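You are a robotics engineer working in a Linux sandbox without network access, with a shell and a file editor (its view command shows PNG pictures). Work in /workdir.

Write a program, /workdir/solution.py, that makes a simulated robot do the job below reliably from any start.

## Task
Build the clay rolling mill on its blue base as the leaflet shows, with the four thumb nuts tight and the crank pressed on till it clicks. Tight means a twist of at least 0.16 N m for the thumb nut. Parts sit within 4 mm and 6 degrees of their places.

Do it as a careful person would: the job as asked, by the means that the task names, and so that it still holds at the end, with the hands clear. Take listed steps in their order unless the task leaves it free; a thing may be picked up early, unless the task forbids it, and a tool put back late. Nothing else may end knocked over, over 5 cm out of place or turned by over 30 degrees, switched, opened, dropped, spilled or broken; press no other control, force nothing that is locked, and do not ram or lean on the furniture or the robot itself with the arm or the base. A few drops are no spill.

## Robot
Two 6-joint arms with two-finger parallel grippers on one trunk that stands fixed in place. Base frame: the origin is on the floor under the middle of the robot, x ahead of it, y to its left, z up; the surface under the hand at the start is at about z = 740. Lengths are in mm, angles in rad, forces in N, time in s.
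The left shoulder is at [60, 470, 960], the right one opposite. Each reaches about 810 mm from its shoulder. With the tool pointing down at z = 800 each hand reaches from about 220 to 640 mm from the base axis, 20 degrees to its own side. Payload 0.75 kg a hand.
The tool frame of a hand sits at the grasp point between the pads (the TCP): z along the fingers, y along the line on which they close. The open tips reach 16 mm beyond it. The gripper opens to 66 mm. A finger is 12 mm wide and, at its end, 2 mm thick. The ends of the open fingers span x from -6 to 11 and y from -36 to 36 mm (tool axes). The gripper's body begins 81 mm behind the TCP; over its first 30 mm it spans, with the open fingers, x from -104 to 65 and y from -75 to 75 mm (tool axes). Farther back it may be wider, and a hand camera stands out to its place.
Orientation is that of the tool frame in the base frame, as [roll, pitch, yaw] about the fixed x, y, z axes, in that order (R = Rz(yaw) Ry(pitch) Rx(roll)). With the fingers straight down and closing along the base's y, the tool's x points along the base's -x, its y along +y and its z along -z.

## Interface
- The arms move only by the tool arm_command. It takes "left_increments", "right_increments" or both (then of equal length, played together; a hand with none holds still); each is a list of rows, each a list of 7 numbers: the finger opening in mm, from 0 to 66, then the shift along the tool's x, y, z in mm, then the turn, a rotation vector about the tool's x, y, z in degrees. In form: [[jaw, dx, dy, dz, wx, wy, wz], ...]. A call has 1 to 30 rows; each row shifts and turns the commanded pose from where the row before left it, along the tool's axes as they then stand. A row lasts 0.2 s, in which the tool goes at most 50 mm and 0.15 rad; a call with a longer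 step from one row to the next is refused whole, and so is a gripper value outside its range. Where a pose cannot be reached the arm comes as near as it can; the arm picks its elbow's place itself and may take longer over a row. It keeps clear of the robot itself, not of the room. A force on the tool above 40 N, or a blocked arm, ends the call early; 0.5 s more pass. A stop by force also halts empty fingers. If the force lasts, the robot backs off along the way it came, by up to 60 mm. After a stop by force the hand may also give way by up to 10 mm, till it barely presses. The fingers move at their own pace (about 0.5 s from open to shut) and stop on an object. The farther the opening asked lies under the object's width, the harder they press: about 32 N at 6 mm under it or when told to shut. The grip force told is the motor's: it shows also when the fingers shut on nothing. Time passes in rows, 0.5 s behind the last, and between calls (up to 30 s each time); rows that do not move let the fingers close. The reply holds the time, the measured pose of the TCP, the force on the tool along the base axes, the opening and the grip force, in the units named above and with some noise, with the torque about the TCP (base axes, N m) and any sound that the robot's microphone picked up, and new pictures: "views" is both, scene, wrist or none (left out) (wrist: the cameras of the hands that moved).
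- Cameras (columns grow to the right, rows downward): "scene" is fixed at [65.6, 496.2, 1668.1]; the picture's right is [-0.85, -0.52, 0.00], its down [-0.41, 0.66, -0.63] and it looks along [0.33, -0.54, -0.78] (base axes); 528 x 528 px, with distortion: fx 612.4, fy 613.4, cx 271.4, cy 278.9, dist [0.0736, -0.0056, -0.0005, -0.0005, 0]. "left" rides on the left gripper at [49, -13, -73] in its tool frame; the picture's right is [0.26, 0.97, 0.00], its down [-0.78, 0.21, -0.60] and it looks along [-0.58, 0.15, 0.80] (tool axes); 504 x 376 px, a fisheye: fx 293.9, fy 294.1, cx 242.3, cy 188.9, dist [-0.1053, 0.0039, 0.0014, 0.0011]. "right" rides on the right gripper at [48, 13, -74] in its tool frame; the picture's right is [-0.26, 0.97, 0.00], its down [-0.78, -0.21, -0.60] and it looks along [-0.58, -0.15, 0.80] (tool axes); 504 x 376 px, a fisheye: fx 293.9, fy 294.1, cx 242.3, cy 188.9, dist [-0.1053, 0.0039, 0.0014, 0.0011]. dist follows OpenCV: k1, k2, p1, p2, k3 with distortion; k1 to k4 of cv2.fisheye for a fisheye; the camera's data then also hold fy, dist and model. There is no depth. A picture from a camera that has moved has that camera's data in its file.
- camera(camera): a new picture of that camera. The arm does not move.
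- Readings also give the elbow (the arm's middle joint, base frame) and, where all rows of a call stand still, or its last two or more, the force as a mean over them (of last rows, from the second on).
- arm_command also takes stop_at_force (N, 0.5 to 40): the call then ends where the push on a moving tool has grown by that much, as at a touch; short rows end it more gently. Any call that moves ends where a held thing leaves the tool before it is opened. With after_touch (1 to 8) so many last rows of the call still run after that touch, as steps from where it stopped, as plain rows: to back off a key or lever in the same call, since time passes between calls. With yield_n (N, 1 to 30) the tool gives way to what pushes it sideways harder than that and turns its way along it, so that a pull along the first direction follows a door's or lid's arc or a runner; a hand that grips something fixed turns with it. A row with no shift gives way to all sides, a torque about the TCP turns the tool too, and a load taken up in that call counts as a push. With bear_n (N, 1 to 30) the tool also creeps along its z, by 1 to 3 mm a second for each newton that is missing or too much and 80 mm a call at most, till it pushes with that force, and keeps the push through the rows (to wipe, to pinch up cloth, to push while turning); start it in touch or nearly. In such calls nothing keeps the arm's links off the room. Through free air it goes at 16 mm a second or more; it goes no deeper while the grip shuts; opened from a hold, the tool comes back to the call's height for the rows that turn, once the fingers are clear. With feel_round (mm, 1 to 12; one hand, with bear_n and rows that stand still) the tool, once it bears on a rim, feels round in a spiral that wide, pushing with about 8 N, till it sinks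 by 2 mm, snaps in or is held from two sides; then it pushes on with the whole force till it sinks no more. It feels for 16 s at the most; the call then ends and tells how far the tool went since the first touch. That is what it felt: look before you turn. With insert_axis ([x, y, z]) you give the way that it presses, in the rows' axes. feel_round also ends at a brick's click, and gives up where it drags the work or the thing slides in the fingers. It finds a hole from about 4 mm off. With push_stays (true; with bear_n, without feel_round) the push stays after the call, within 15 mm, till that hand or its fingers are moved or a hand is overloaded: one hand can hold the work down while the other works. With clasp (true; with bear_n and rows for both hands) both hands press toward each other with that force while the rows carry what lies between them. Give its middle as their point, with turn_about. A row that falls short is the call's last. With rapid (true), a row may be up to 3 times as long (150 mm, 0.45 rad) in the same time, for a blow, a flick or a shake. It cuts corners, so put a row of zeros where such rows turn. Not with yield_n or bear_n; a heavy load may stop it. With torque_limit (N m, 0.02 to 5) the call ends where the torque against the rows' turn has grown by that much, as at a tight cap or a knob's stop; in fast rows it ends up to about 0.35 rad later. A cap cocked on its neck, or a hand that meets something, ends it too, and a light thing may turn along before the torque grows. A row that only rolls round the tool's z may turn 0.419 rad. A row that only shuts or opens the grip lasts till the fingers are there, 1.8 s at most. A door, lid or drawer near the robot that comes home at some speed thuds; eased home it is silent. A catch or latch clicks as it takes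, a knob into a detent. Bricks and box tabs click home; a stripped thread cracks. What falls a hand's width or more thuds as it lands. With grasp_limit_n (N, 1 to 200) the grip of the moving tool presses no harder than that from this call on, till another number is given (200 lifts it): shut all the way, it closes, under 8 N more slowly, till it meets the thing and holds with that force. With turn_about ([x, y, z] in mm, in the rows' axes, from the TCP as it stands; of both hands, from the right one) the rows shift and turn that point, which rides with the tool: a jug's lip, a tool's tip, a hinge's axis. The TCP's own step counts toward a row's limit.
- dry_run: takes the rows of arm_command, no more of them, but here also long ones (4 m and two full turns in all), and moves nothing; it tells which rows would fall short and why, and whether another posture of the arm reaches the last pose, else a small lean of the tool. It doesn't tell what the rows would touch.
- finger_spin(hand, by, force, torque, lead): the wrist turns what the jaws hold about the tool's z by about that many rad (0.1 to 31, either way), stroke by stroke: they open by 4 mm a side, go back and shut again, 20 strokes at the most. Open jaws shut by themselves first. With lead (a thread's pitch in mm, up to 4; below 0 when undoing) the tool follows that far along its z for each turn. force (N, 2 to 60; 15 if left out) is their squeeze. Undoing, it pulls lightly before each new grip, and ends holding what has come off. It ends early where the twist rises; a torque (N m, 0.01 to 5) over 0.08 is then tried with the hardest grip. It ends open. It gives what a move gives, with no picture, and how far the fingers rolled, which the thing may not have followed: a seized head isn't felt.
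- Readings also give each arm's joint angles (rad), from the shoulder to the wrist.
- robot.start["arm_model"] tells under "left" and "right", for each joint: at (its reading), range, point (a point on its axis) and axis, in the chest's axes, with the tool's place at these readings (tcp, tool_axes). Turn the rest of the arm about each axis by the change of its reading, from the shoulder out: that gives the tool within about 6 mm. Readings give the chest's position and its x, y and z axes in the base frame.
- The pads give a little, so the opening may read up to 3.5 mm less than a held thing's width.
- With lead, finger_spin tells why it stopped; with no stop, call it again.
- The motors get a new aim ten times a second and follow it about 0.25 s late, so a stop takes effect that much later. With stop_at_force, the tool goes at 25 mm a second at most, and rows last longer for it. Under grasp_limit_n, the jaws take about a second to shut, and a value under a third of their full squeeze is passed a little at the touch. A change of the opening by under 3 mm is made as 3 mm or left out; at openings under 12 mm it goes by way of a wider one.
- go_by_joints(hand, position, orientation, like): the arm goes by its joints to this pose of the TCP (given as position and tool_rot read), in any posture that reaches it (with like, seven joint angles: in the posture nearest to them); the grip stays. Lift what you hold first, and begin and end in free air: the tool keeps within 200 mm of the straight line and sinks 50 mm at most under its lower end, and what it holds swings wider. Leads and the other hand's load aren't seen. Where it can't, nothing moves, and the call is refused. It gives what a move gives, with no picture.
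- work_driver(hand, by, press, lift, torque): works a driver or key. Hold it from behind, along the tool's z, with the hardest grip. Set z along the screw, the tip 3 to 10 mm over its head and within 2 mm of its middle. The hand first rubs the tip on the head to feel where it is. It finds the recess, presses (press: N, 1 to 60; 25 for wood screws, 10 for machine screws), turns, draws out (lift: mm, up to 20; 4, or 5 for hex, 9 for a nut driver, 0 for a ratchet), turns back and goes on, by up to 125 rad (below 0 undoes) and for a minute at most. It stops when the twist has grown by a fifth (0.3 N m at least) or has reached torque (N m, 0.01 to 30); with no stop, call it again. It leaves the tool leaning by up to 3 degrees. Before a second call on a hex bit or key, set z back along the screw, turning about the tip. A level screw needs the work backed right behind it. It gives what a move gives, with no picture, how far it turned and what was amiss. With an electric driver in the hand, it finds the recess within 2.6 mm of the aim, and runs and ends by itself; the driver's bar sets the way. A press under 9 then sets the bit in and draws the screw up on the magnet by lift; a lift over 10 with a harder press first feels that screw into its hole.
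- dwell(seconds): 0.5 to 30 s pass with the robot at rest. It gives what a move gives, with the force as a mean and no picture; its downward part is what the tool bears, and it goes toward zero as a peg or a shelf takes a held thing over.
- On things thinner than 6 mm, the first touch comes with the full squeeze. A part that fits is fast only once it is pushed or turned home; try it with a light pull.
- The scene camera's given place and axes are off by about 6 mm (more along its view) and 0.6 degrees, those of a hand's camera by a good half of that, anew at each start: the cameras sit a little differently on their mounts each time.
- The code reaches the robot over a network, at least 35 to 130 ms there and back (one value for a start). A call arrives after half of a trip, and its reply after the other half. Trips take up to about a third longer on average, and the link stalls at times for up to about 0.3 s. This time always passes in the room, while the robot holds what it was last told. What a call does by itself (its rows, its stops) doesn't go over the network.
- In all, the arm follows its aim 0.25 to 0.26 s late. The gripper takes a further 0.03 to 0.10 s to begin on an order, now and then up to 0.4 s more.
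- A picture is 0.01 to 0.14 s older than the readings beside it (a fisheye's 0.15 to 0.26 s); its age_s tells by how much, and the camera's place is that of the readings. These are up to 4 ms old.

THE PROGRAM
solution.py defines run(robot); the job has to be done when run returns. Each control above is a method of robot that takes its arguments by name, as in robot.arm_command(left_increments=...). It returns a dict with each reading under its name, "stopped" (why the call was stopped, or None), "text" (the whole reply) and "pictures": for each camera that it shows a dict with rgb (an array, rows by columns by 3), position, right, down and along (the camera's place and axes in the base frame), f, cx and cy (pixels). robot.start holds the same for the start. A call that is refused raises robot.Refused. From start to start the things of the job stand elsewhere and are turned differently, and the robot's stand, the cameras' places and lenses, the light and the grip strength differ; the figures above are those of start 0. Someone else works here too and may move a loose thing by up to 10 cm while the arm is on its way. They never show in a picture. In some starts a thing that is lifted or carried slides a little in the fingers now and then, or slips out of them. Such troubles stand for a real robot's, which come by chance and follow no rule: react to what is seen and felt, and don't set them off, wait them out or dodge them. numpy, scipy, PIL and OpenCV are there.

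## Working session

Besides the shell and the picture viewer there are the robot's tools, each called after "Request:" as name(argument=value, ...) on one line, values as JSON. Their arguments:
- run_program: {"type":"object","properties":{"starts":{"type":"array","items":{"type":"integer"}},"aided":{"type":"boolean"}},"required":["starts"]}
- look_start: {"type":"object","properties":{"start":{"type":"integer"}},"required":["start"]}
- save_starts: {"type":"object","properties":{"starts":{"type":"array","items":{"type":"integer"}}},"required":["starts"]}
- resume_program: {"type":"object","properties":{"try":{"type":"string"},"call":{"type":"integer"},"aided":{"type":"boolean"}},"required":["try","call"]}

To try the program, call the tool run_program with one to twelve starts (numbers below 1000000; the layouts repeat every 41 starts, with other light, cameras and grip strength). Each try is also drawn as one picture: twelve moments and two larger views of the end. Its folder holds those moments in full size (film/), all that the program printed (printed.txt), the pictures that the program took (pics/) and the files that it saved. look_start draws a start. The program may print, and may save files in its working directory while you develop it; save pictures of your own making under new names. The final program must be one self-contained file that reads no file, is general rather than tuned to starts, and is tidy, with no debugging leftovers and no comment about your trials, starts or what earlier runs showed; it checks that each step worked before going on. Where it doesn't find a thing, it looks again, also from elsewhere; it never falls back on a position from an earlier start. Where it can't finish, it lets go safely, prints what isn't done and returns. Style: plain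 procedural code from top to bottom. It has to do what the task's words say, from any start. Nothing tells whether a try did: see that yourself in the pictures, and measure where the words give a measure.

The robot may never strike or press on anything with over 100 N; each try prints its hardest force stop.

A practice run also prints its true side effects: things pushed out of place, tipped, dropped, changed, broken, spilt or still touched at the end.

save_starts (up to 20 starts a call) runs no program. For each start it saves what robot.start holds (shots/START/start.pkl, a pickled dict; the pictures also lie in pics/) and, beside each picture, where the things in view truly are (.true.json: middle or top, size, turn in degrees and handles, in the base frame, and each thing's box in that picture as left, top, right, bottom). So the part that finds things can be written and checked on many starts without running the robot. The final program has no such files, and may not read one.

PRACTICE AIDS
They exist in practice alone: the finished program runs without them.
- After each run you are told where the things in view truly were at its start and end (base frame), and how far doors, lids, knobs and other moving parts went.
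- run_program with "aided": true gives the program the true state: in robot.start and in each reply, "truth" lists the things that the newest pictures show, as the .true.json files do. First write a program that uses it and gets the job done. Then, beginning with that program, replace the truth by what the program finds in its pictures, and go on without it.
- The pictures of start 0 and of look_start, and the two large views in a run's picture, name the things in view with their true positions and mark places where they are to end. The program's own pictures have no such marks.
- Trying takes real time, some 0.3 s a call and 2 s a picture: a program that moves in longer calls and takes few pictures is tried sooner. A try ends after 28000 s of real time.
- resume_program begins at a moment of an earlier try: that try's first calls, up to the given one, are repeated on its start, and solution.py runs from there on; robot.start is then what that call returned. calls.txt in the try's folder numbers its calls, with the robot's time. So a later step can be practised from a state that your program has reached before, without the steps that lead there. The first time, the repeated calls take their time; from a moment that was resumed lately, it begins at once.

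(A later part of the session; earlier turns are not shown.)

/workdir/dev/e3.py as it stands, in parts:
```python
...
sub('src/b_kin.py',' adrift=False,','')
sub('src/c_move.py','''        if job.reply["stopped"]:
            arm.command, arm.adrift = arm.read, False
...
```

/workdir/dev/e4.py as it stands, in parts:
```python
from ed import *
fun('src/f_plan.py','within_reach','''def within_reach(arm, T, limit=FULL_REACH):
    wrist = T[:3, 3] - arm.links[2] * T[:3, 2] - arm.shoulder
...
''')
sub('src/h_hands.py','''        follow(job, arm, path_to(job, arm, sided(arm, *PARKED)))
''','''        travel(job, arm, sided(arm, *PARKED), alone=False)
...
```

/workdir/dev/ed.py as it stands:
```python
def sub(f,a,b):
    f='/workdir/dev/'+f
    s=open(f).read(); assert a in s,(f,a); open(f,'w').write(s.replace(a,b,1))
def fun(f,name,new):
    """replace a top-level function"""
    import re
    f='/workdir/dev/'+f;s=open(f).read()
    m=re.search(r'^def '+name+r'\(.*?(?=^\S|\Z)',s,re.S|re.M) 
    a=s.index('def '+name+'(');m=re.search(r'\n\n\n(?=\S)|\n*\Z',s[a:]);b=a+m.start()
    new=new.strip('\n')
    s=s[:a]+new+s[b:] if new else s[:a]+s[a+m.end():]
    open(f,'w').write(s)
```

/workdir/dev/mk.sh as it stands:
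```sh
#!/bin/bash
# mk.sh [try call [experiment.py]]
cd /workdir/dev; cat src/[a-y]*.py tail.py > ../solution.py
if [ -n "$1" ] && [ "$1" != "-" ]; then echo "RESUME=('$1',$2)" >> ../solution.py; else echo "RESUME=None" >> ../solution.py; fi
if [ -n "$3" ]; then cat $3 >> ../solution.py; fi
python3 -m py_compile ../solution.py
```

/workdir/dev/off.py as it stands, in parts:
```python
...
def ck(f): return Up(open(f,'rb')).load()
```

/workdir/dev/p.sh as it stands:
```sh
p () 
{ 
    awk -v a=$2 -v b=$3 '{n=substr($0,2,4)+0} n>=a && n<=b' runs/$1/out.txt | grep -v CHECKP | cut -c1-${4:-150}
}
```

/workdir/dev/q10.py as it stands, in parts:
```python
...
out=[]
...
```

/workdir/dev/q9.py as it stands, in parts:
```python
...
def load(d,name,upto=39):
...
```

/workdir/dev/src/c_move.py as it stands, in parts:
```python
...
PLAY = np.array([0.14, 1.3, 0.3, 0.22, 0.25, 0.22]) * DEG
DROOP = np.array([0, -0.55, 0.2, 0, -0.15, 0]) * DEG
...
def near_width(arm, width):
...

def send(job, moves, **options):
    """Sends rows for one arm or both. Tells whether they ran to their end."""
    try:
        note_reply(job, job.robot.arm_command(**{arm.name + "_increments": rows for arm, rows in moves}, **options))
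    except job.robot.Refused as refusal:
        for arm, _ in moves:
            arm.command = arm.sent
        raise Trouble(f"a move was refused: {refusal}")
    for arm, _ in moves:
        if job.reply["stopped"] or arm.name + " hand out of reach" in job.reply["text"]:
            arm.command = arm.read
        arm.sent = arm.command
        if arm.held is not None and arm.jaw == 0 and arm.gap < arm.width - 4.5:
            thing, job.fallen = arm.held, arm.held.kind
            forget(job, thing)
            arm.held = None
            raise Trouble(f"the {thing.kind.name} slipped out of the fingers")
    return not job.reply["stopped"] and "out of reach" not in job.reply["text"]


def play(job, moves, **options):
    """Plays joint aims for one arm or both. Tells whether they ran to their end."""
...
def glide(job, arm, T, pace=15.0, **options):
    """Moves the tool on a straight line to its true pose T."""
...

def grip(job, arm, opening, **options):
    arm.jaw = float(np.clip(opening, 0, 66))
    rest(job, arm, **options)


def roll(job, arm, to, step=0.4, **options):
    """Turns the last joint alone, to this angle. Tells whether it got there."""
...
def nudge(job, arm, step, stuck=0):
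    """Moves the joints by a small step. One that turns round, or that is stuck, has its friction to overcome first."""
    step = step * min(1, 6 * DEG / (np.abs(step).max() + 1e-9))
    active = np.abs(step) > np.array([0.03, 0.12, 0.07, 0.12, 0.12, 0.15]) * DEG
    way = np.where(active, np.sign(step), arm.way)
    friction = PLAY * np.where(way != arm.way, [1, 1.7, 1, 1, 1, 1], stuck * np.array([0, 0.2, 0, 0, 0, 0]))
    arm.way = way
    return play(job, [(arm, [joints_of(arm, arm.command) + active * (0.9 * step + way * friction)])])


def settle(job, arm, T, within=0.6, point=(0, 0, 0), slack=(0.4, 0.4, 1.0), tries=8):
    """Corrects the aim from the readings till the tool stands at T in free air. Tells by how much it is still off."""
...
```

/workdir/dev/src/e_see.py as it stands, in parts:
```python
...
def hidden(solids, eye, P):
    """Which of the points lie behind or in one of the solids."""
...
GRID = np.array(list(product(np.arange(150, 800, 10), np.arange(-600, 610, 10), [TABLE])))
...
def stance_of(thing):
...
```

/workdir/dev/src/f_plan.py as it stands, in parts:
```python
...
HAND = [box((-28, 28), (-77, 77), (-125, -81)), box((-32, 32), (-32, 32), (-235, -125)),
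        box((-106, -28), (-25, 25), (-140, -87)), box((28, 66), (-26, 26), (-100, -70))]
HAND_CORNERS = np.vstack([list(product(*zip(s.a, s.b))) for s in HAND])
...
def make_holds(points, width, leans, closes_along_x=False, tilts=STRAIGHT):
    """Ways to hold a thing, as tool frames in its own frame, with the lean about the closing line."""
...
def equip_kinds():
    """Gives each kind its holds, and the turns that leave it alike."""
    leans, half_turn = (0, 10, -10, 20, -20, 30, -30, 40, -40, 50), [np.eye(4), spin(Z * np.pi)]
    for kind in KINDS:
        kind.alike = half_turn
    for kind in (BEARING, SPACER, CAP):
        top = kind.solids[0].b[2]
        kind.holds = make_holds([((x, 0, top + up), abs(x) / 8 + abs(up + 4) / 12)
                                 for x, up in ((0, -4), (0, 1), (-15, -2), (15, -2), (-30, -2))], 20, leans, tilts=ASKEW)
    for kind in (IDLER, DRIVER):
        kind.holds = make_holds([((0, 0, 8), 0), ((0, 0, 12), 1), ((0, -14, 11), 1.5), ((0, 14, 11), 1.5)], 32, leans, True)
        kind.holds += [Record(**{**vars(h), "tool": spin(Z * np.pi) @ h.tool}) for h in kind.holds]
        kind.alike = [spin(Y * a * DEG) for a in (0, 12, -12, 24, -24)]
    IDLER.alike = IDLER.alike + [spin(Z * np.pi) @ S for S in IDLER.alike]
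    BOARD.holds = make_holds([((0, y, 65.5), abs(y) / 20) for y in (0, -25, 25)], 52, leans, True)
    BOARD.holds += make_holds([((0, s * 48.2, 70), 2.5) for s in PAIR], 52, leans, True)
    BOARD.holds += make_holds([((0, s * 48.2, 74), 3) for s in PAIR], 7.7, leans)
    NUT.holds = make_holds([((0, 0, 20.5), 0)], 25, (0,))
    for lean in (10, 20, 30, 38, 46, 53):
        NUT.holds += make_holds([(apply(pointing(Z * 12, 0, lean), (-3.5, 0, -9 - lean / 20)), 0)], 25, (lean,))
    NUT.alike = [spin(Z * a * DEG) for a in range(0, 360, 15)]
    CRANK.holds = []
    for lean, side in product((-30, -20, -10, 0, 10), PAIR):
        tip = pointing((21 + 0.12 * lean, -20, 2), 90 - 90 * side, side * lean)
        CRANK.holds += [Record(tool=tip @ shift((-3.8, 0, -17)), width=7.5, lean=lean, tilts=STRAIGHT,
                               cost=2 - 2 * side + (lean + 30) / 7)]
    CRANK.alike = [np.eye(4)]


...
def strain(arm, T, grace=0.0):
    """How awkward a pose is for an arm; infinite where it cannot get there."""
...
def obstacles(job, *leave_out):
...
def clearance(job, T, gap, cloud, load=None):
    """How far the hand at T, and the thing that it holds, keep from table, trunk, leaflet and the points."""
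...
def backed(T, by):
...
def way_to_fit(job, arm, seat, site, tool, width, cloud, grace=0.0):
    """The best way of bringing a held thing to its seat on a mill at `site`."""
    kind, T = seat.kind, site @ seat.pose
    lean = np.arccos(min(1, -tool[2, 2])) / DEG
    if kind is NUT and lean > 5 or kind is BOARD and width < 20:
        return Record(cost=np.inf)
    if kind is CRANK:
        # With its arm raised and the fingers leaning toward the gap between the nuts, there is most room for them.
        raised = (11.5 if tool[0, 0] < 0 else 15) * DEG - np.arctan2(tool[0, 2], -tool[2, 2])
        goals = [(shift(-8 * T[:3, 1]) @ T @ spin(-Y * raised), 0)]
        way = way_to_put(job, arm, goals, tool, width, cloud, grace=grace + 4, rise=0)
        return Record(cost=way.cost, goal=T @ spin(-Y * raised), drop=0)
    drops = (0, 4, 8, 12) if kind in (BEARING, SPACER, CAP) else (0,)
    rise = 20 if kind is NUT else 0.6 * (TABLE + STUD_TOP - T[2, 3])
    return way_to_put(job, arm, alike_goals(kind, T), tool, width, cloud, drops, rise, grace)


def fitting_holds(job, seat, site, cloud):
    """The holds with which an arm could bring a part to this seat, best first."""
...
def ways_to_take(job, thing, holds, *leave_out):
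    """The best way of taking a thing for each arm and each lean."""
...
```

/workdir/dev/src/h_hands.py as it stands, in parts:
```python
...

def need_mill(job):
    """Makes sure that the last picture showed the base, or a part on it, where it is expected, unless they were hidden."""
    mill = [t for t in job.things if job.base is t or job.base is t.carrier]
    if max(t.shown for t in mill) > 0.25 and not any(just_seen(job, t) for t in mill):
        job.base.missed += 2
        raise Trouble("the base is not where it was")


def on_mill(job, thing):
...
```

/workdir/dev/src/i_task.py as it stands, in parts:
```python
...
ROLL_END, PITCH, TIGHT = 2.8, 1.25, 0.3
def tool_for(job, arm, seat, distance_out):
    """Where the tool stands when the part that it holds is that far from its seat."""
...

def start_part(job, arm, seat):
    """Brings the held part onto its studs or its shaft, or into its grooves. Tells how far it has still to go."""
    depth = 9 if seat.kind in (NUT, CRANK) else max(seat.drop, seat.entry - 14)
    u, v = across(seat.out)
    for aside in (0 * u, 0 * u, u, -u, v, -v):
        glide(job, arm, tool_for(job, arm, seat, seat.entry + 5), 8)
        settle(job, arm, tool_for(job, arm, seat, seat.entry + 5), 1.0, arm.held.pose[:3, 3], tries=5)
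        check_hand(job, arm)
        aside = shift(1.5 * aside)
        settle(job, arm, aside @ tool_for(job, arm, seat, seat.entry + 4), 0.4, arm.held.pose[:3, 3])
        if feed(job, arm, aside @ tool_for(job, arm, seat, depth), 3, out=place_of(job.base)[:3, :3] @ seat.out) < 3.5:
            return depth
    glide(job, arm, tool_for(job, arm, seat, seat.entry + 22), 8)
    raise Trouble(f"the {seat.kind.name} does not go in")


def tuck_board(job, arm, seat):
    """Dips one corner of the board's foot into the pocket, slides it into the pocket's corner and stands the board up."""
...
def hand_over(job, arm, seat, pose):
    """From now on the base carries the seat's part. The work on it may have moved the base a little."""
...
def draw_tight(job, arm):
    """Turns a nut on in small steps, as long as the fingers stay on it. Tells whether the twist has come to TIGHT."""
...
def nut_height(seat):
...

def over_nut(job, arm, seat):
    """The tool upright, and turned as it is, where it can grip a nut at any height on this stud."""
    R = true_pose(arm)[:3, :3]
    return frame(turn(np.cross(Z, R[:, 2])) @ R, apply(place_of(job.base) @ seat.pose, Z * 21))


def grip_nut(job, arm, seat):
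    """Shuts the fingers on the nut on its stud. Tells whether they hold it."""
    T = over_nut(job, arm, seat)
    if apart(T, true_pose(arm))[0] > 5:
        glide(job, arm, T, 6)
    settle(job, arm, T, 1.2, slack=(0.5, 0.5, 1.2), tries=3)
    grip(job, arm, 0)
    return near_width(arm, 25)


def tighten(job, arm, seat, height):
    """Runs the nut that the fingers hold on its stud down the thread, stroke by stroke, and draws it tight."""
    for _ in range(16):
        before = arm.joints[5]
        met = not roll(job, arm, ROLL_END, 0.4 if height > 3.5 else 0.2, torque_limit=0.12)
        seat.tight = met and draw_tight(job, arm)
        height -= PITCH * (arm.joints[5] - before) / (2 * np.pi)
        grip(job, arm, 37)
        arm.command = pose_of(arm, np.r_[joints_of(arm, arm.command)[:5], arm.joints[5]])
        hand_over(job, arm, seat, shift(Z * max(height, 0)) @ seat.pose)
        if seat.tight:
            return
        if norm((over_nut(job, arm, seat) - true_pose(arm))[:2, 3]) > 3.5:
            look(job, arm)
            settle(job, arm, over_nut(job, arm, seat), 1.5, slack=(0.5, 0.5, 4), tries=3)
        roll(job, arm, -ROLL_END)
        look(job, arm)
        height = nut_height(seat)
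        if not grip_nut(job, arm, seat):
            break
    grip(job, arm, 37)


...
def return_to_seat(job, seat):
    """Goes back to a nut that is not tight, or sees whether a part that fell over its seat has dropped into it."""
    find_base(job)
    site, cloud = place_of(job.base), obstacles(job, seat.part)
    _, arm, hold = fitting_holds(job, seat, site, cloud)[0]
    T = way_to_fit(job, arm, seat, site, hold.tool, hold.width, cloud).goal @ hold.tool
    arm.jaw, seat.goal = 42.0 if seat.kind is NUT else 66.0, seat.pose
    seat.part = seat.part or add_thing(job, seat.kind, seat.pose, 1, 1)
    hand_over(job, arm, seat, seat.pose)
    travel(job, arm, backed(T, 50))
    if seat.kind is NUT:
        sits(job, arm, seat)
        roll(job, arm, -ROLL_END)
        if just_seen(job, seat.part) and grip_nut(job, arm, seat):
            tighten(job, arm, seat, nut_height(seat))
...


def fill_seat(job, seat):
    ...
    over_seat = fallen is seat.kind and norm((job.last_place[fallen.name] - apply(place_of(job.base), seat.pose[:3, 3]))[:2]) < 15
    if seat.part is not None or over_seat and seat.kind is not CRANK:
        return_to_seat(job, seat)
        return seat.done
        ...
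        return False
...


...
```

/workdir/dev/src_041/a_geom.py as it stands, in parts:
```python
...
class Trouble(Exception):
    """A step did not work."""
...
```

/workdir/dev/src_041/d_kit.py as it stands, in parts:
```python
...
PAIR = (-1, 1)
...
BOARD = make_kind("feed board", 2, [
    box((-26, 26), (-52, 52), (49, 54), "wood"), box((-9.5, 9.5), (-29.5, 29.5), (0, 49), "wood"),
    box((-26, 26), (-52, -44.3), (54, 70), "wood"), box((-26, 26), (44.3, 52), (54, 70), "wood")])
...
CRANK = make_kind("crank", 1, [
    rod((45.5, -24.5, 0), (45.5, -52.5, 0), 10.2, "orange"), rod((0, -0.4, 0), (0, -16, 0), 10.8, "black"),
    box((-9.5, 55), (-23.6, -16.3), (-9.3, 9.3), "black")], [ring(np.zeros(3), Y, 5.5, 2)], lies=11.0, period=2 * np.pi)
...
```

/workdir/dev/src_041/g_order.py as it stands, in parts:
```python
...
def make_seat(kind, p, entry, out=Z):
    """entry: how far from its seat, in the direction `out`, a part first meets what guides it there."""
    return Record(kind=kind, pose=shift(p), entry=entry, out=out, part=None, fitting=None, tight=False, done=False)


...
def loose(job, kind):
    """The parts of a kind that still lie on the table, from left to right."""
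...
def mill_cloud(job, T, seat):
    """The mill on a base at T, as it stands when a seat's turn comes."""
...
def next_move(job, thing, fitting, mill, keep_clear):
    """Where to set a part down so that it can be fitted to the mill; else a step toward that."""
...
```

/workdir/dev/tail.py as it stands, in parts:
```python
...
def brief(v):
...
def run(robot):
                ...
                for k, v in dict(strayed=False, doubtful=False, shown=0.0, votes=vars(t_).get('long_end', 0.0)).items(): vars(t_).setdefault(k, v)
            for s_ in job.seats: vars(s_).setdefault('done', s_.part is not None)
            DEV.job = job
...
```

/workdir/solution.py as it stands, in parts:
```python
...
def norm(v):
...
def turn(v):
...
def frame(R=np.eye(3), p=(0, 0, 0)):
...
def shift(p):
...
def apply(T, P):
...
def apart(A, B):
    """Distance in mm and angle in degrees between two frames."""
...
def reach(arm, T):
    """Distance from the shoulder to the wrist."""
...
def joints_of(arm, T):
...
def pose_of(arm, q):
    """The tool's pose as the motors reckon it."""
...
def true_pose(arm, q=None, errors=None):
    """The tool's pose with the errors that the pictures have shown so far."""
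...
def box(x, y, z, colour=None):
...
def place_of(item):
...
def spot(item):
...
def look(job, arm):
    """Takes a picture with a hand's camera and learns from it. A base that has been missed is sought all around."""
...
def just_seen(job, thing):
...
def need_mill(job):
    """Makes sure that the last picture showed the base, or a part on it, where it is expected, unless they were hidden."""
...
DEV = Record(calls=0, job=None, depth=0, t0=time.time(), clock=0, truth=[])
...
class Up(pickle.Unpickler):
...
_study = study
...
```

```bash
cd /workdir/dev && python3 - <<'E'
from ed import *
f='src/c_move.py'
sub(f,'''        if job.reply["stopped"] or arm.name + " hand out of reach" in job.reply["text"]:
            arm.command = arm.read
''','''        if job.reply["stopped"] or fell_short(job, arm):
            arm.command, arm.way = arm.read, np.zeros(6)
''')
sub(f,'''    return not job.reply["stopped"] and "out of reach" not in job.reply["text"]
''','''    return not job.reply["stopped"] and not any(fell_short(job, arm) for arm, _ in moves)
''')
sub(f,'''def send(job, moves''','''def fell_short(job, arm):
    """Whether the last call left the tool at another place than the one asked, as that was out of reach."""
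    return any(arm.name + " hand out of reach" in line and "by 0.0 mm" not in line for line in job.reply["text"].splitlines())


def send(job, moves''')
sub(f,'''def grip(job''','''def ease(job, arm):
    """Takes the strain off the joints where they stand, so that they do not creep on."""
    if arm.way.any():
        arm.way = np.zeros(6)
        play(job, [(arm, [arm.joints + DROOP + arm.lead])])


def grip(job''')
sub(f,'''    friction = PLAY * np.where(way != arm.way, [1, 1.7, 1, 1, 1, 1], stuck * np.array([0, 0.2, 0, 0, 0, 0]))
''','''    friction = PLAY * np.where(way != arm.way, np.abs(way - arm.way) * [0.5, 0.85, 0.5, 0.5, 0.5, 0.5],
                               stuck * np.array([0, 0.2, 0, 0, 0, 0]))
''')
f='src/f_plan.py'
sub(f,'''box((28, 66), (-26, 26), (-100, -70))]''','''box((28, 66), (-26, 26), (-100, -70)),
        box((-28, -8), (-35, 35), (-81, -72)), box((8, 28), (-35, 35), (-81, -72))]''')
sub(f,'(0, 4, 8, 12) if','(0, 4, 8, 12, 15) if')
f='src/i_task.py'
fun(f,'over_nut','''
def centre_on_nut(job, arm, seat, within):
    """Brings the open fingers, upright and turned as they are, round a nut on its stud, with their tips clear of the cap."""
    here, low = true_pose(arm), apply(place_of(job.base) @ seat.pose, Z * 23.5)
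    up = np.clip(here[2, 3] - low[2], 0, 1.5 + 0.6 * nut_height(seat))
    T = frame(turn(np.cross(Z, here[:3, 2])) @ here[:3, :3], low + Z * up)
    if apart(T, here)[0] > 6:
        glide(job, arm, T, 6)
    settle(job, arm, T, within, slack=(0.5, 0.5, 0.8), tries=4)
    ease(job, arm)
''')
fun(f,'grip_nut','''
def grip_nut(job, arm, seat):
    """Turns the open fingers back and shuts them on the nut on its stud. Tells whether they hold it."""
    roll(job, arm, -ROLL_END)
    look(job, arm)
    need_mill(job)
    centre_on_nut(job, arm, seat, 1.2)
    grip(job, arm, 0)
    return near_width(arm, 25)
''')
fun(f,'tighten','''
def tighten(job, arm, seat, height):
    """Runs the nut that the fingers hold on its stud down the thread, stroke by stroke, and draws it tight."""
    for _ in range(16):
        before = arm.joints[5]
        met = not roll(job, arm, ROLL_END, 0.4 if height > 3.5 else 0.2, torque_limit=0.12)
        tips_clear = (true_pose(arm) - place_of(job.base) @ seat.pose)[2, 3] > 19.5
        seat.tight = met and tips_clear and draw_tight(job, arm)
        height -= PITCH * (arm.joints[5] - before) / (2 * np.pi)
        grip(job, arm, 37)
        arm.command = pose_of(arm, np.r_[joints_of(arm, arm.command)[:5], arm.joints[5]])
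        hand_over(job, arm, seat, shift(Z * max(height, 0)) @ seat.pose)
        if seat.tight:
            return
        centre_on_nut(job, arm, seat, 3)
        if not grip_nut(job, arm, seat):
            break
        height = nut_height(seat)
    grip(job, arm, 37)
''')
sub(f,'''        roll(job, arm, -ROLL_END)
        if just_seen(job, seat.part) and grip_nut''','''        if just_seen(job, seat.part) and grip_nut''')
E
./mk.sh; cat g4.py | head -30; cat > g5.py <<'E'
import sys,glob,random
sys.path.insert(0,'/workdir');from solution import *
import solution as S
DEV.robot=None;DEV.out=open('/dev/null','w')
fs=sorted(sum([glob.glob('/workdir/runs/'+p+'.pkl') for p in sys.argv[2:]],[]));random.seed(0);random.shuffle(fs);out=[]
for f in fs:
    if len(out)>=int(sys.argv[1]): break
    job,name,pic,truth=Up(open(f,'rb')).load();arm=job.arms[name=='right']
    if sum(t.carrier is job.base for t in job.things)<2 or norm((true_pose(arm)[:3,3]-spot(job.base))[:2])>130: continue
    S._study(job,arm,pic)
    mill=[t for t in job.things if t is job.base or t.carrier is job.base]
    tot=sum(t.shown for t in mill if t.shown>.12);ok=sum(t.shown for t in mill if just_seen(job,t))
    out.append((round(ok/max(tot,1e-3),2),round(tot,2),f[14:-4]))
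out.sort();print(*out[:22],sep='\n');print(np.percentile([o[0] for o in out],[5,10,25,50])*100)
E
export OMP_NUM_THREADS=1; (timeout 500 python3 g5.py 250 '042_start2[6-9]/s*' '042_start3[01]/s*' > /tmp/a.txt &) ; timeout 500 python3 g5.py 100 '042_start15/s05[4-8]*' '042_start24/s0[6-9]*' '042_start32/s07*' ; sleep 100; cat /tmp/a.txt
```

```text
exec(open('/workdir/dev/off.py').read())
_refit=refit
def refit(job,view,arm,thing,*a,**kw):
    p=thing.pose;r=_refit(job,view,arm,thing,*a,**kw)
    if r: ri=kw['rival'];q=view.fits[-1][1];print(TAG,'moved',(thing.pose-p)[:2,3].round(1),round((heading(thing.pose)-heading(p))/DEG,1),f'sup {ri.support:.2f}->{q.support:.2f} shown {q.shown:.2f} s{q.surprise:.1f}',[(t['centre'][:2],t['yaw']) for t in TR if 'base' in t['name']],p[:2,3].round())
    return r
n=0
for a in sys.argv[1:]:
  for f in sorted(glob.glob(f'/workdir/runs/{a}.pkl')):
    job,arm,pic,TR=snap(f);TAG=f[14:-4];n+=1
    view=open_view(pic);view.known,view.fits=np.zeros_like(view.free),[];hide_fingers(view,arm);sort_colours(view,arm);fade(job,arm);track(job,view,arm,job.base)
print(n)
(np.float64(0.0), np.float64(2.87), '042_start32/s0764')
(np.float64(0.0), np.float64(2.9), '042_start32/s0722')
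(np.float64(0.0), np.float64(2.96), '042_start15/s0547')
(np.float64(0.0), np.float64(2.97), '042_start24/s0619')
(np.float64(0.0), np.float64(3.03), '042_start24/s0638')
(np.float64(0.0), np.float64(3.38), '042_start24/s0602')
(np.float64(0.0), np.float64(3.41), '042_start15/s0553')
(np.float64(0.0), np.float64(3.41), '042_start32/s0772')
(np.float64(0.0), np.float64(3.46), '042_start32/s0733')
(np.float64(0.0), np.float64(4.14), '042_start32/s0779')
(np.float64(0.0), np.float64(4.51), '042_start24/s0630')
(np.float64(0.0), np.float64(4.51), '042_start32/s0776')
(np.float64(0.0), np.float64(4.53), '042_start24/s0634')
(np.float64(0.0), np.float64(4.57), '042_start24/s0632')
(np.float64(0.0), np.float64(4.6), '042_start32/s0781')
(np.float64(0.0), np.float64(4.6), '042_start32/s0783')
(np.float64(0.0), np.float64(4.72), '042_start24/s0636')
(np.float64(0.0), np.float64(4.79), '042_start32/s0786')
(np.float64(0.0), np.float64(5.16), '042_start32/s0774')
(np.float64(0.0), np.float64(5.56), '042_start15/s0555')
(np.float64(0.0), np.float64(5.82), '042_start24/s0604')
(np.float64(0.07), np.float64(4.1), '042_start24/s0606')
[ 0.   0.   0.  83.5]
(np.float64(0.0), np.float64(5.02), '042_start27/s0994')
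(np.float64(0.0), np.float64(5.66), '042_start27/s1002')
(np.float64(0.0), np.float64(6.65), '042_start27/s1008')
(np.float64(0.0), np.float64(6.69), '042_start27/s0999')
(np.float64(0.0), np.float64(7.11), '042_start27/s1004')
(np.float64(0.0), np.float64(7.21), '042_start27/s1006')
(np.float64(0.2), np.float64(3.21), '042_start30/s0771')
(np.float64(0.23), np.float64(2.74), '042_start30/s0551')
(np.float64(0.26), np.float64(2.83), '042_start30/s0564')
(np.float64(0.38), np.float64(6.08), '042_start29/s0829')
(np.float64(0.43), np.float64(5.59), '042_start29/s0822')
(np.float64(0.52), np.float64(5.41), '042_start30/s0782')
(np.float64(0.68), np.float64(2.81), '042_start26/s0573')
(np.float64(0.68), np.float64(4.29), '042_start28/s0787')
(np.float64(0.69), np.float64(7.74), '042_start30/s0802')
(np.float64(0.71), np.float64(4.92), '042_start27/s0554')
(np.float64(0.73), np.float64(4.56), '042_start29/s0508')
(np.float64(0.74), np.float64(3.85), '042_start30/s0804')
(np.float64(0.75), np.float64(3.04), '042_start31/s0458')
(np.float64(0.75), np.float64(3.38), '042_start28/s0463')
(np.float64(0.76), np.float64(3.65), '042_start31/s0495')
(np.float64(0.77), np.float64(3.27), '042_start29/s0500')
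[68. 78. 86. 95.]
```

```bash
cd /workdir && . dev/p.sh; p 042_start24 600 730 150 | grep -v "roll\|grip\|settle" | head -64 | sed 's/  */ /g'
```

```text
[ 602] look l gap37.0 
[ 604] look l gap65.9 
[ 606] look l gap65.9 
[ 606] FORGET thumb nut#103@[358. 107. 854.]
[ 606] TROUBLE the thumb nut does not sit in its place
[ 606] fill_seat seat:thumb nut[ 27. 66.2 113. ]
[ 606] take thumb nut#97@[312. 304. 740.] way(left c0.5 lean0 at[ 0. 0. 20.5] jaw39)
[ 608] look l gap38.9 thu97:0.7/0.9/s0.6
[ 610] look l gap38.9 thu97:0.9/0.9/s1.0
[ 617] look l gap24.6 thu97:0.9/1.0/s0.6 HELD [ 0.3 0. 19.8]
[ 617] fit_part left seat:thumb nut[ 27. 66.2 113. ]
[ 619] look l gap24.6 thu97:0.9/0.9/s0.6 HELD [ 0.4 0. 19.6]
[ 619] TROUBLE the base is not where it was
[ 619] set_down left [312.2 304.2 739.6]
[ 621] look l gap24.6 thu97:1.0/1.0/s0.2 HELD [ 0.3 0. 19.7]
[ 625] feed [312.8 303.8 759.3] miss [ 0.5 -1.2 0.5] [-0.1 -0.4 0.3] F [-10.6 7.6 19.6]
[ 628] look l gap35.4 thu97:0.8/0.9/s0.2
[ 628] fill_seat seat:thumb nut[ 27. 66.2 113. ]
[ 630] look l gap65.9 
[ 632] look l gap65.9 
[ 634] look l gap65.9 
[ 636] look l gap65.9 
[ 638] refit base [ 13.9 -20.2 -0.6 0. -0. -6.7] 0.74
[ 638] look l gap65.9 bas91:0.6/0.7/s2.2
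[ 638] take thumb nut#97@[312. 306. 740.] way(left c0.5 lean0 at[ 0. 0. 20.5] jaw39)
[ 640] look l gap38.9 thu97:0.7/0.9/s0.7
[ 642] look l gap38.9 thu97:0.7/0.9/s1.0
[ 649] look l gap24.3 thu97:1.0/1.0/s0.7 HELD [ 0.2 0.1 19.4]
[ 649] fit_part left seat:thumb nut[ 27. 66.2 113. ]
[ 651] look l gap24.3 bas91:0.7/0.9/s2.0 dri101:0.9/0.9/s1.9 fee122:0.9/0.9/s4.2 spa94:1.0/1.0/s2.4 cap95:1.0/1.0/s1.4 cap118:0.7/1.0/s4.3 thu97
[ 658] look l gap24.3 dri101:0.8/0.9/s3.6 fee92:1.0/1.0/s4.1 fee122:1.0/1.0/s3.8 cap95:1.0/1.0/s3.6 cap118:1.0/0.9/s1.5 thu97:1.0/0.9/s2.7 HELD 
[ 661] !! arm_command stopped: stopped in row 1 (left hand): the force on the tool passed its limit at 40 N (the readings | stops so far: 2, t
[ 664] feed [381.3 83.7 879.9] miss [ -0.5 1.7 -13.9] [ 1.2 0.5 -0.1] F [ 3.7 -5.6 32.3]
[ 671] look l gap24.3 dri101:0.8/1.0/s3.0 fee92:1.0/1.0/s3.3 fee122:1.0/1.0/s2.5 cap95:1.0/1.0/s2.0 cap118:1.0/0.9/s1.3 thu97:1.0/1.0/s1.4 HELD 
[ 673] !! arm_command stopped: stopped in row 1 (left hand): the force on the tool passed its limit at 40 N (the readings | stops so far: 3, t
[ 676] feed [381.5 83.7 879.4] miss [ -0.7 1.8 -14.2] [ 1. 0.5 -0. ] F [ 3.5 -6.4 33.6]
[ 682] !! arm_command stopped: stopped in row 1 (left hand): the force on the tool passed its limit at 40 N (the readings | stops so far: 4, t
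[ 683] look l gap24.3 dri101:0.8/1.0/s2.9 fee92:1.0/1.0/s2.7 fee122:1.0/1.0/s2.3 cap95:1.0/1.0/s1.6 cap118:1.0/0.9/s1.5 thu97:1.0/1.0/s1.0 HELD 
[ 689] !! arm_command stopped: stopped in row 1 (left hand): the force on the tool passed its limit at 40 N (the readings | stops so far: 5, t
[ 692] feed [381.6 85.2 879.2] miss [ -0.6 2.9 -14.4] [ 1.3 1. -0. ] F [ 6.3 -12.9 35.2]
[ 699] look l gap24.3 dri101:0.8/1.0/s1.7 fee92:1.0/1.0/s3.2 fee122:1.0/1.0/s2.4 cap95:1.0/1.0/s1.4 cap118:1.0/0.9/s1.1 thu97:1.0/1.0/s0.9 HELD 
[ 701] !! arm_command stopped: stopped in row 1 (left hand): the force on the tool passed its limit at 42 N (the readings | stops so far: 6, t
[ 704] feed [381.7 82.2 879. ] miss [ -0.6 0.3 -14.6] [ 1. 0.8 -0. ] F [-3.4 1.3 36.1]
[ 711] look l gap24.3 dri101:0.8/1.0/s1.6 fee92:1.0/1.0/s2.6 fee122:1.0/1.0/s2.3 cap95:1.0/1.0/s1.3 cap118:1.0/0.9/s1.1 thu97:1.0/1.0/s0.9 HELD 
[ 712] !! arm_command stopped: stopped in row 1 (left hand): the force on the tool passed its limit at 44 N (the readings | stops so far: 7, t
[ 715] feed [380.4 83.7 878.9] miss [ -1.7 1.7 -14.9] [ 0.8 1.3 -0.1] F [ 6.3 -7.8 35.5]
[ 722] look l gap24.3 dri101:0.8/1.0/s1.7 fee92:1.0/1.0/s2.7 fee122:1.0/1.0/s2.4 cap95:1.0/1.0/s1.0 cap118:1.0/0.9/s1.1 thu97:1.0/1.0/s0.7 HELD 
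[ 723] !! arm_command stopped: stopped in row 1 (left hand): the force on the tool passed its limit at 43 N (the readings | stops so far: 8, t
[ 726] !! arm_command stopped: stopped in row 1 (left hand): the force on the tool passed its limit at 41 N (the readings | stops so far: 9, t
[ 726] feed [383.4 83.7 878.8] miss [ 1.5 1.8 -15.4] [0.8 0.5 0.3] F [ 0.3 -1.1 3.3]
[ 727] TROUBLE the thumb nut does not go in
[ 727] set_down left [311.7 305.6 739.7]
[ 729] look l gap24.3 thu97:1.0/1.0/s1.4 HELD [ 1.1 0.1 17.3]
```

```bash
cd /workdir && . dev/p.sh; p 042_start25 540 883 170 | grep -v "roll\|grip\|settle\|look\|feed" | head -70 | sed 's/  */ /g'
```

```text
[ 543] refit cap [-1. -2.3 9.9 -1.9 2.5 -0. ] 0.98
[ 545] refit cap [ 0.4 -0.5 12. -2.8 1.4 -0. ] 0.94
[ 547] refit cap [-0.1 -2.6 15.5 -1.5 0.2 0. ] 0.97
[ 547] TROUBLE the cap does not sit in its place
[ 547] fill_seat seat:cap[ 0. -66.2 83. ]
[ 547] take cap#81@[327. -89. 838.] way(right c1.9 lean0 at[ 0. 0. 31.] jaw34)
[ 555] fit_part right seat:cap[ 0. -66.2 83. ]
[ 569] lower_part right seat:cap[ 0. -66.2 83. ] 29.0
[ 575] SEATED cap seen True [-0.4 -0.7 1. -0.3 -0.2 0.1]
[ 575] fill_seat seat:thumb nut[ 27. 66.2 113. ]
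[ 575] take thumb nut#70@[381. 320. 740.] way(left c0.3 lean0 at[ 0. 0. 20.5] jaw39)
[ 585] !! arm_command stopped: stopped in row 5 (left hand): the held thing left the tool; the commanded pose is now the | stops so far: 2, the hardest at 40 N
[ 585] FORGET thumb nut#70@[383. 317. 764.]
[ 585] TROUBLE the thumb nut slipped out of the fingers
[ 585] fill_seat seat:thumb nut[ 27. 66.2 113. ]
[ 587] examine [382.9 318.1 749.3]
[ 593] FALLEN thumb nut [383. 318. 749.] thumb nut#183@[383. 318. 740.]up[ 0. -0. 1.]v0.0 [(11.4, 10, 0), (11.1, 9, 1), (10.3, -9, 0), (10.2, -9, 0)]
[ 593] take thumb nut#183@[383. 318. 740.]up[ 0. -0. 1.]v0.0 way(left c0.3 lean0 at[ 0. 0. 20.5] jaw39)
[ 606] fit_part left seat:thumb nut[ 27. 66.2 113. ]
[ 625] tighten left seat:thumb nut[ 27. 66.2 113. ] 7.0
[ 644] FORGET thumb nut#183@[353. 44. 853.]up[-0. -0. 1.]v0.0
[ 644] TROUBLE the thumb nut does not sit in its place
[ 644] fill_seat seat:thumb nut[ 27. 66.2 113. ]
[ 644] take thumb nut#68@[382. 199. 740.] way(left c0.3 lean0 at[ 0. 0. 20.5] jaw39)
[ 654] fit_part left seat:thumb nut[ 27. 66.2 113. ]
[ 671] tighten left seat:thumb nut[ 27. 66.2 113. ] 7.0
[ 673] !! arm_command stopped: None | heard: thud / stops so far: 2, the hardest at 40 N
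[ 686] FORGET thumb nut#68@[352. 43. 853.]
[ 686] TROUBLE the thumb nut does not sit in its place
[ 686] fill_seat seat:thumb nut[ 27. 66.2 113. ]
[ 686] examine [358.4 79.4 749.3]
[ 692] FALLEN thumb nut [358. 79. 749.] thumb nut#244@[359. 80. 758.]up[-0. 0. -1.]v0.0 [(10.7, -9, 0), (10.6, -9, 0), (10.6, -9, 0), (10.2, 9, 1)]
[ 692] move_part move(thumb nut#244@[359. 80. 758.]up[-0. 0. -1.]v0.0 c4.3 to [380. 180. 752.])
[ 692] take thumb nut#244@[359. 80. 758.]up[-0. 0. -1.]v0.0 way(left c1.2 lean50 at[-4.6 -0. -2.5] jaw39)
[ 701] set_down left [380. 180. 752.4]
[ 703] refit thumb nut [-0. 2.3 0.7 -2.4 0.3 0. ] 0.86
[ 712] fill_seat seat:thumb nut[ 27. 66.2 113. ]
[ 712] move_part move(thumb nut#244@[383. 175. 753.]up[-0. -1. 0.]v0.0 c1.9 to [380. 180. 740.])
[ 712] take thumb nut#244@[383. 175. 753.]up[-0. -1. 0.]v0.0 way(left c0.2 lean-40 at[-4.6 -0. 20.5] jaw39)
[ 728] refit thumb nut [ 0.1 -0.7 0.2 -1.1 -0.1 0. ] 0.97
[ 728] set_down left [380. 180. 740.]
[ 730] refit thumb nut [-0. 1.2 -3.5 -1.4 -0.1 0. ] 0.93
[ 737] refit base [-2.4 2. 0. 0. -0. -8.1] 0.89
[ 737] fill_seat seat:thumb nut[ 27. 66.2 113. ]
[ 737] take thumb nut#244@[378. 185. 740.]up[-0. 0. 1.]v0.0 way(left c0.5 lean0 at[ 0. 0. 20.5] jaw39)
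[ 753] fit_part left seat:thumb nut[ 27. 66.2 113. ]
[ 757] refit thumb nut [ 0.1 -0.5 1.1 -0.1 -0.3 0. ] 0.94
[ 767] tighten left seat:thumb nut[ 27. 66.2 113. ] 7.0
[ 775] !! arm_command stopped: None | heard: thud / stops so far: 2, the hardest at 40 N
[ 777] !! arm_command stopped: None | heard: thud, thud / stops so far: 2, the hardest at 40 N
[ 793] refit base [ 24.3 -19.6 0. -0. 0. 2.2] 0.91
[ 793] FORGET thumb nut#244@[381. 16. 853.]up[ 0. -0. 1.]v0.0
[ 793] TROUBLE the thumb nut does not sit in its place
[ 793] fill_seat seat:thumb nut[ 27. 66.2 113. ]
[ 793] move_part move(thumb nut#71@[554. -95. 740.] c7.8 to [280. 120. 740.])
[ 793] take thumb nut#71@[554. -95. 740.] way(right c0.3 lean30 at[-2.2 0. 22.8] jaw39)
[ 812] set_down right [280. 120. 740.]
[ 822] fill_seat seat:thumb nut[ 27. 66.2 113. ]
[ 822] take thumb nut#71@[281. 121. 740.] way(left c2.6 lean0 at[ 0. 0. 20.5] jaw39)
[ 841] TROUBLE the fingers missed the thumb nut
[ 841] fill_seat seat:thumb nut[ 27. 66.2 113. ]
[ 841] examine [280.9 121.4 749.5]
[ 847] FALLEN thumb nut [281. 121. 750.] thumb nut#274@[251. 123. 740.]up[-0. 0. 1.]v0.0 [(11.3, 9, 0), (10.9, 9, 1), (9.1, 6, 0), (8.7, -9, 1)]
[ 847] take thumb nut#274@[251. 123. 740.]up[-0. 0. 1.]v0.0 way(left c2.5 lean0 at[ 0. 0. 20.5] jaw39)
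[ 858] !! arm_command stopped: None | left hand out of reach, approached as far as the arm can: row 1 (row 1: the arm would meet the robot's body; short by 3.0 mm a
[ 859] TROUBLE the fingers do not get round the thumb nut
[ 859] fill_seat seat:thumb nut[ 27. 66.2 113. ]
[ 859] examine [251. 122.9 749.5]
[ 862] TROUBLE the left arm is held up
[ 862] fill_seat seat:thumb nut[ 27. 66.2 113. ]
```

```bash
cd /workdir/dev && python3 - <<'E'
from ed import *
f='src/h_hands.py'
fun(f,'need_mill','''
def need_mill(job):
    """Makes sure that the last picture showed the base and the parts on it where they are expected, unless they were hidden."""
    mill = [t for t in job.things if job.base is t or job.base is t.carrier]
    if max(t.shown for t in mill) > 0.25 and sum(t.shown * (just_seen(job, t) - 0.12) for t in mill) < 0:
        job.base.missed += 2
        raise Trouble("the base is not where it was")
''')
f='src/i_task.py'
sub(f,'''    glide(job, arm, tool_for(job, arm, seat, seat.entry + 22), 8)
    raise Trouble(f"the {seat.kind.name} does not go in")


def tuck''','''    back_out(job, arm, seat)


def tuck''')
sub(f,'''    glide(job, arm, tool_for(job, arm, seat, seat.entry + 22), 8)
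    raise Trouble(f"the {seat.kind.name} does not go in")
''','''    back_out(job, arm, seat)
''')
sub(f,'''def start_part(''','''def back_out(job, arm, seat):
    """Gives up on a part that does not go in. Its like may be in the seat already."""
    seat.doubtful = seat.kind.count > 1
    glide(job, arm, tool_for(job, arm, seat, seat.entry + 22), 8)
    raise Trouble(f"the {seat.kind.name} does not go in")


def start_part(''')
sub(f,'''    if seat.part is not None or over_seat and seat.kind is not CRANK:
''','''    if seat.part is not None or seat.doubtful or over_seat and seat.kind is not CRANK:
        seat.doubtful = False
''')
sub('src/g_order.py','''part=None, fitting=None, tight=False, done=False)''','''part=None, fitting=None,
                  doubtful=False, tight=False, done=False)''')
sub('tail.py',"vars(s_).setdefault('done', s_.part is not None)","vars(s_).setdefault('done', s_.part is not None); vars(s_).setdefault('doubtful', False)")
E
./mk.sh; cat off.py; ls ../runs/042_start18/ck_3*; cat > g6.py <<'E'
exec(open('/workdir/dev/off.py').read())
job=ck('042_start18',315)
seat=job.seats[3];thing=max(loose(job,BOARD),key=lambda t:on_mill(job,t));print(brief(thing),stance_of(thing).then is None)
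site,cloud=place_of(job.base),obstacles(job,thing)
fitting=fitting_holds(job,seat,site,cloud);T=place_of(thing)
cl=np.vstack([cloud,apply(T,BOARD.cloud)])
for c,arm,h in fitting[:14]:
    print(round(c,1),arm.name,h.lean,h.tool[:3,3],[(round(strain(arm,T@S@h.tool),1),round(min(clearance(job,backed(T@S@h.tool,b),66,cl) for b in (0,20,45)),1)) for S in BOARD.alike])
print([brief(w) for w in ways_to_take(job,thing,BOARD.holds)])
E
python3 g6.py
```

```text
import glob,pickle,sys,time,json
exec(''.join(open(f).read() for f in sorted(glob.glob('/workdir/dev/src/[a-y]*.py'))))
np.set_printoptions(suppress=True,linewidth=170,precision=2)
NAMES={'rolling mill base':BASE,'bearing block':BEARING,'spacer block':SPACER,'cap block':CAP,'idle roller':IDLER,'drive roller':DRIVER,'feed board':BOARD,'thumb nut':NUT,'hand crank':CRANK,'roller rest':REST}
def tpose(t):
    k=NAMES[t['name']];c=np.array(t['centre']);y=t['yaw']*DEG
    if k in(IDLER,DRIVER): return frame(turn(Z*(y+np.pi)),c)@shift([0,10*(k is DRIVER),0])
    if k is CRANK: return frame(turn(Z*y),c)@shift([-22.5,27,0])
    return frame(turn(Z*(y+np.pi/2)),[c[0],c[1],740])
def alltruth(log):
    T={}
    for r in log:
        tr=r.get('truth',[]);tr=tr['things'] if isinstance(tr,dict) else tr
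        for t in tr:
            if t['name'] in NAMES: T[(t['name'],round(t['centre'][0]/4),round(t['centre'][1]/4))]=t
    return [(NAMES[t['name']],tpose(t)) for t in T.values()]
def newjob(start):
    job=Record(arms=[make_arm(start,h) for h in('left','right')],things=[],count=0,doubt=np.diag(np.tile(ARM_SPREAD,2)**2),looks=0,robot=None,leaflet=(700,0),edge=195,seats=make_seats(),fallen=None,last_place={},base=None,watched=np.zeros(len(GRID)),bare=np.zeros(len(GRID)))
    for a in job.arms: a.mount=find_mount(a,[start['pictures'][a.name]])
    return job
def overlay(job,view,arm,sc=1.25,things=None):
    im=cv2.resize((255*(view.lens['rgb'][:,:,::-1]/255.)**.75).astype(np.uint8),None,fx=sc,fy=sc,interpolation=cv2.INTER_CUBIC)
    cam=inverse(true_pose(arm)@arm.mount);sc_=[(t,cam@place_of(t)) for t in job.things]
    for t,C in sc_:
        e=outline(t.kind,inverse(C)[:3,3]);e=e[in_sight(view,t.kind,C,e[:,:3],[(o.kind,inverse(D)) for o,D in sc_ if o is not t])]
        if len(e):
            for q in project(view.lens,apply(C,e[:,:3])): cv2.circle(im,tuple(np.round(((q+.5)*sc-.5)*4).astype(int)),3,(255,0,255) if t.seen_at==job.looks else (0,255,255),-1,cv2.LINE_AA,2)
    return im

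def topview(job,sc=.55,extra=None,title=''):
    im=np.zeros((65,121,3),np.uint8);im[...]=(255*job.bare/np.maximum(job.watched,1)).reshape(65,121,1)*.7;im[(job.watched==0).reshape(65,121)]=(80,0,0)
    im=cv2.resize(im[::-1,::-1],None,fx=10*sc,fy=10*sc,interpolation=cv2.INTER_NEAREST)
    f=lambda P:np.c_[(605-P[:,1])*sc,(795-P[:,0])*sc]
    col=dict(blue=(200,90,0),green=(0,160,0),red=(0,0,220),orange=(0,120,255),yellow=(0,220,230),wood=(90,150,200),black=(30,30,30),white=(255,255,255))
    for t in sorted(job.things,key=lambda t:-t.kind.radius*(t.kind in(BASE,REST))):
        for s,r in zip(t.kind.solids,t.kind.rims): cv2.fillConvexPoly(im,cv2.convexHull(f(apply(place_of(t),r)).astype(np.int32)),col.get(s.colour,(90,60,120)))
    if extra is not None:
        for p in f(extra).astype(int): cv2.circle(im,tuple(p),1,(255,0,255),-1)
    cv2.putText(im,title,(5,15),0,.5,(0,255,255));return im
ALLKINDS={k.name:k for k in KINDS+[REST]}
class Up(pickle.Unpickler):
    def persistent_load(s,i): return None if i=='robot' else ALLKINDS[i]
def snap(f):
    job,name,pic,truth=Up(open(f,'rb')).load();return job,job.arms[name=='right'],pic,truth
def ck(f): return Up(open(f,'rb')).load()
../runs/042_start18/ck_315.pkl
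../runs/042_start18/ck_39.pklTraceback (most recent call last):
  File "/workdir/dev/g6.py", line 2, in <module>
    job=ck('042_start18',315)
TypeError: ck() takes 1 positional argument but 2 were given
```

```bash
cd /workdir/dev && sed -i "s#ck('042_start18',315)#ck('/workdir/runs/042_start18/ck_315.pkl');brief=lambda v:(place_of(v).round(2) if hasattr(v,'carrier') else (v.arm.name,round(v.cost,1),v.hold.lean,v.hold.tool[:3,3],v.hold.width))#" g6.py && python3 g6.py; python3 mont.py 0.55 2 0 ../runs/042_start18/v0313.jpg ../runs/042_start18/v0315.jpg
```

```text
[[ -0.95  -0.04  -0.31 382.88]
 [  0.03  -1.     0.03  32.24]
 [ -0.31   0.02   0.95 755.12]
 [  0.     0.     0.     1.  ]] True
1.1 left 0 [ 0.   0.  65.5] [(np.float64(0.1), np.float64(-3.4)), (np.float64(1.4), np.float64(-3.4))]
1.3 left 10 [ 0.   0.  65.5] [(np.float64(0.1), np.float64(-3.4)), (np.float64(1.6), np.float64(-3.4))]
1.5 left -10 [ 0.   0.  65.5] [(np.float64(0.1), np.float64(-3.4)), (np.float64(0.8), np.float64(-3.4))]
1.8 left 0 [  0.  -25.   65.5] [(np.float64(0.1), np.float64(-3.5)), (np.float64(1.4), np.float64(-3.4))]
2.1 left -20 [ 0.   0.  65.5] [(np.float64(1.0), np.float64(-3.4)), (np.float64(1.6), np.float64(-3.4))]
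2.2 left 0 [ 0.  25.  65.5] [(np.float64(0.1), np.float64(-3.4)), (np.float64(1.4), np.float64(-3.5))]
2.5 left 10 [  0.  -25.   65.5] [(np.float64(0.1), np.float64(-3.5)), (np.float64(1.9), np.float64(-3.4))]
2.5 right -20 [ 0.   0.  65.5] [(np.float64(1.1), np.float64(-3.4)), (inf, np.float64(-3.4))]
2.7 left 0 [  0.  -48.2  70. ] [(np.float64(0.1), np.float64(-12.1)), (np.float64(1.4), np.float64(-10.6))]
2.7 left -10 [ 0.  25.  65.5] [(np.float64(0.5), np.float64(-3.4)), (np.float64(0.7), np.float64(-3.7))]
2.8 left 10 [ 0.  25.  65.5] [(np.float64(0.1), np.float64(-3.4)), (np.float64(1.7), np.float64(-3.5))]
3.0 left -10 [  0.  -25.   65.5] [(np.float64(0.1), np.float64(-3.5)), (np.float64(0.9), np.float64(-3.4))]
3.1 left 0 [ 0.  48.2 70. ] [(np.float64(0.1), np.float64(-10.9)), (np.float64(1.3), np.float64(-12.3))]
3.3 left 10 [  0.  -48.2  70. ] [(np.float64(0.1), np.float64(-12.3)), (np.float64(3.3), np.float64(-12.3))]
[]
```

View /workdir/pics/m.png

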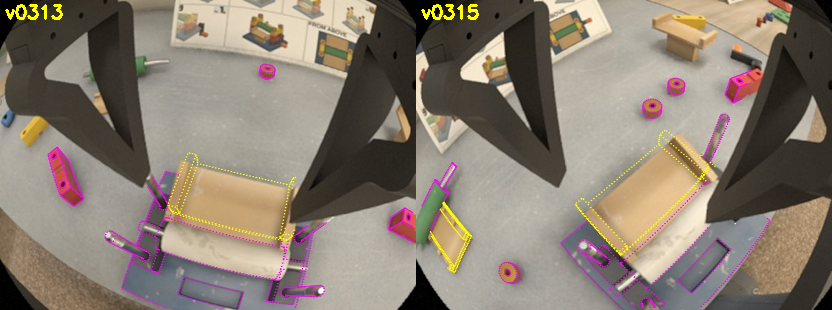

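```bash
cd /workdir/dev && python3 - <<'E'
from ed import *
sub('src/f_plan.py','''make_holds([((0, s * 48.2, 74), 3) for s in PAIR], 7.7, leans)''','''make_holds([((x, s * 48.2, 74), 3 + abs(x) / 8) for s in PAIR for x in (0, -17, 17)], 7.7, leans)''')
E
cat >> g6.py <<'E'
w=next_move(job,thing,fitting,mill_cloud(job,site,seat),GRID[:0]);print(w.cost,brief(w.take),w.goal)
E
time python3 g6.py | tail -7 | cut -c1-400; ./mk.sh
```

```text
3.1 left 0 [ 0.  48.2 70. ] [(np.float64(0.1), np.float64(-10.9)), (np.float64(1.3), np.float64(-12.3))]
3.3 left 10 [  0.  -48.2  70. ] [(np.float64(0.1), np.float64(-12.3)), (np.float64(3.3), np.float64(-12.3))]
[('left', np.float64(1.6), 30, array([-17. , -48.2,  74. ]), 7.7), ('left', np.float64(1.8), -40, array([17. , 48.2, 74. ]), 7.7), ('left', np.float64(2.5), 40, array([-17. , -48.2,  74. ]), 7.7), ('right', np.float64(6.1), 30, array([-17. ,  48.2,  74. ]), 7.7), ('left', np.float64(4.5), 50, array([-17. , -48.2,  74. ]), 7.7)]
11.300550030468408 ('left', np.float64(1.6), 30, array([-17. , -48.2,  74. ]), 7.7) [[  1.   0.   0. 480.]
 [  0.   1.   0. 100.]
 [  0.   0.   1. 740.]
 [  0.   0.   0.   1.]]
real	0m9.924s
user	0m9.927s
sys	0m0.055s
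```

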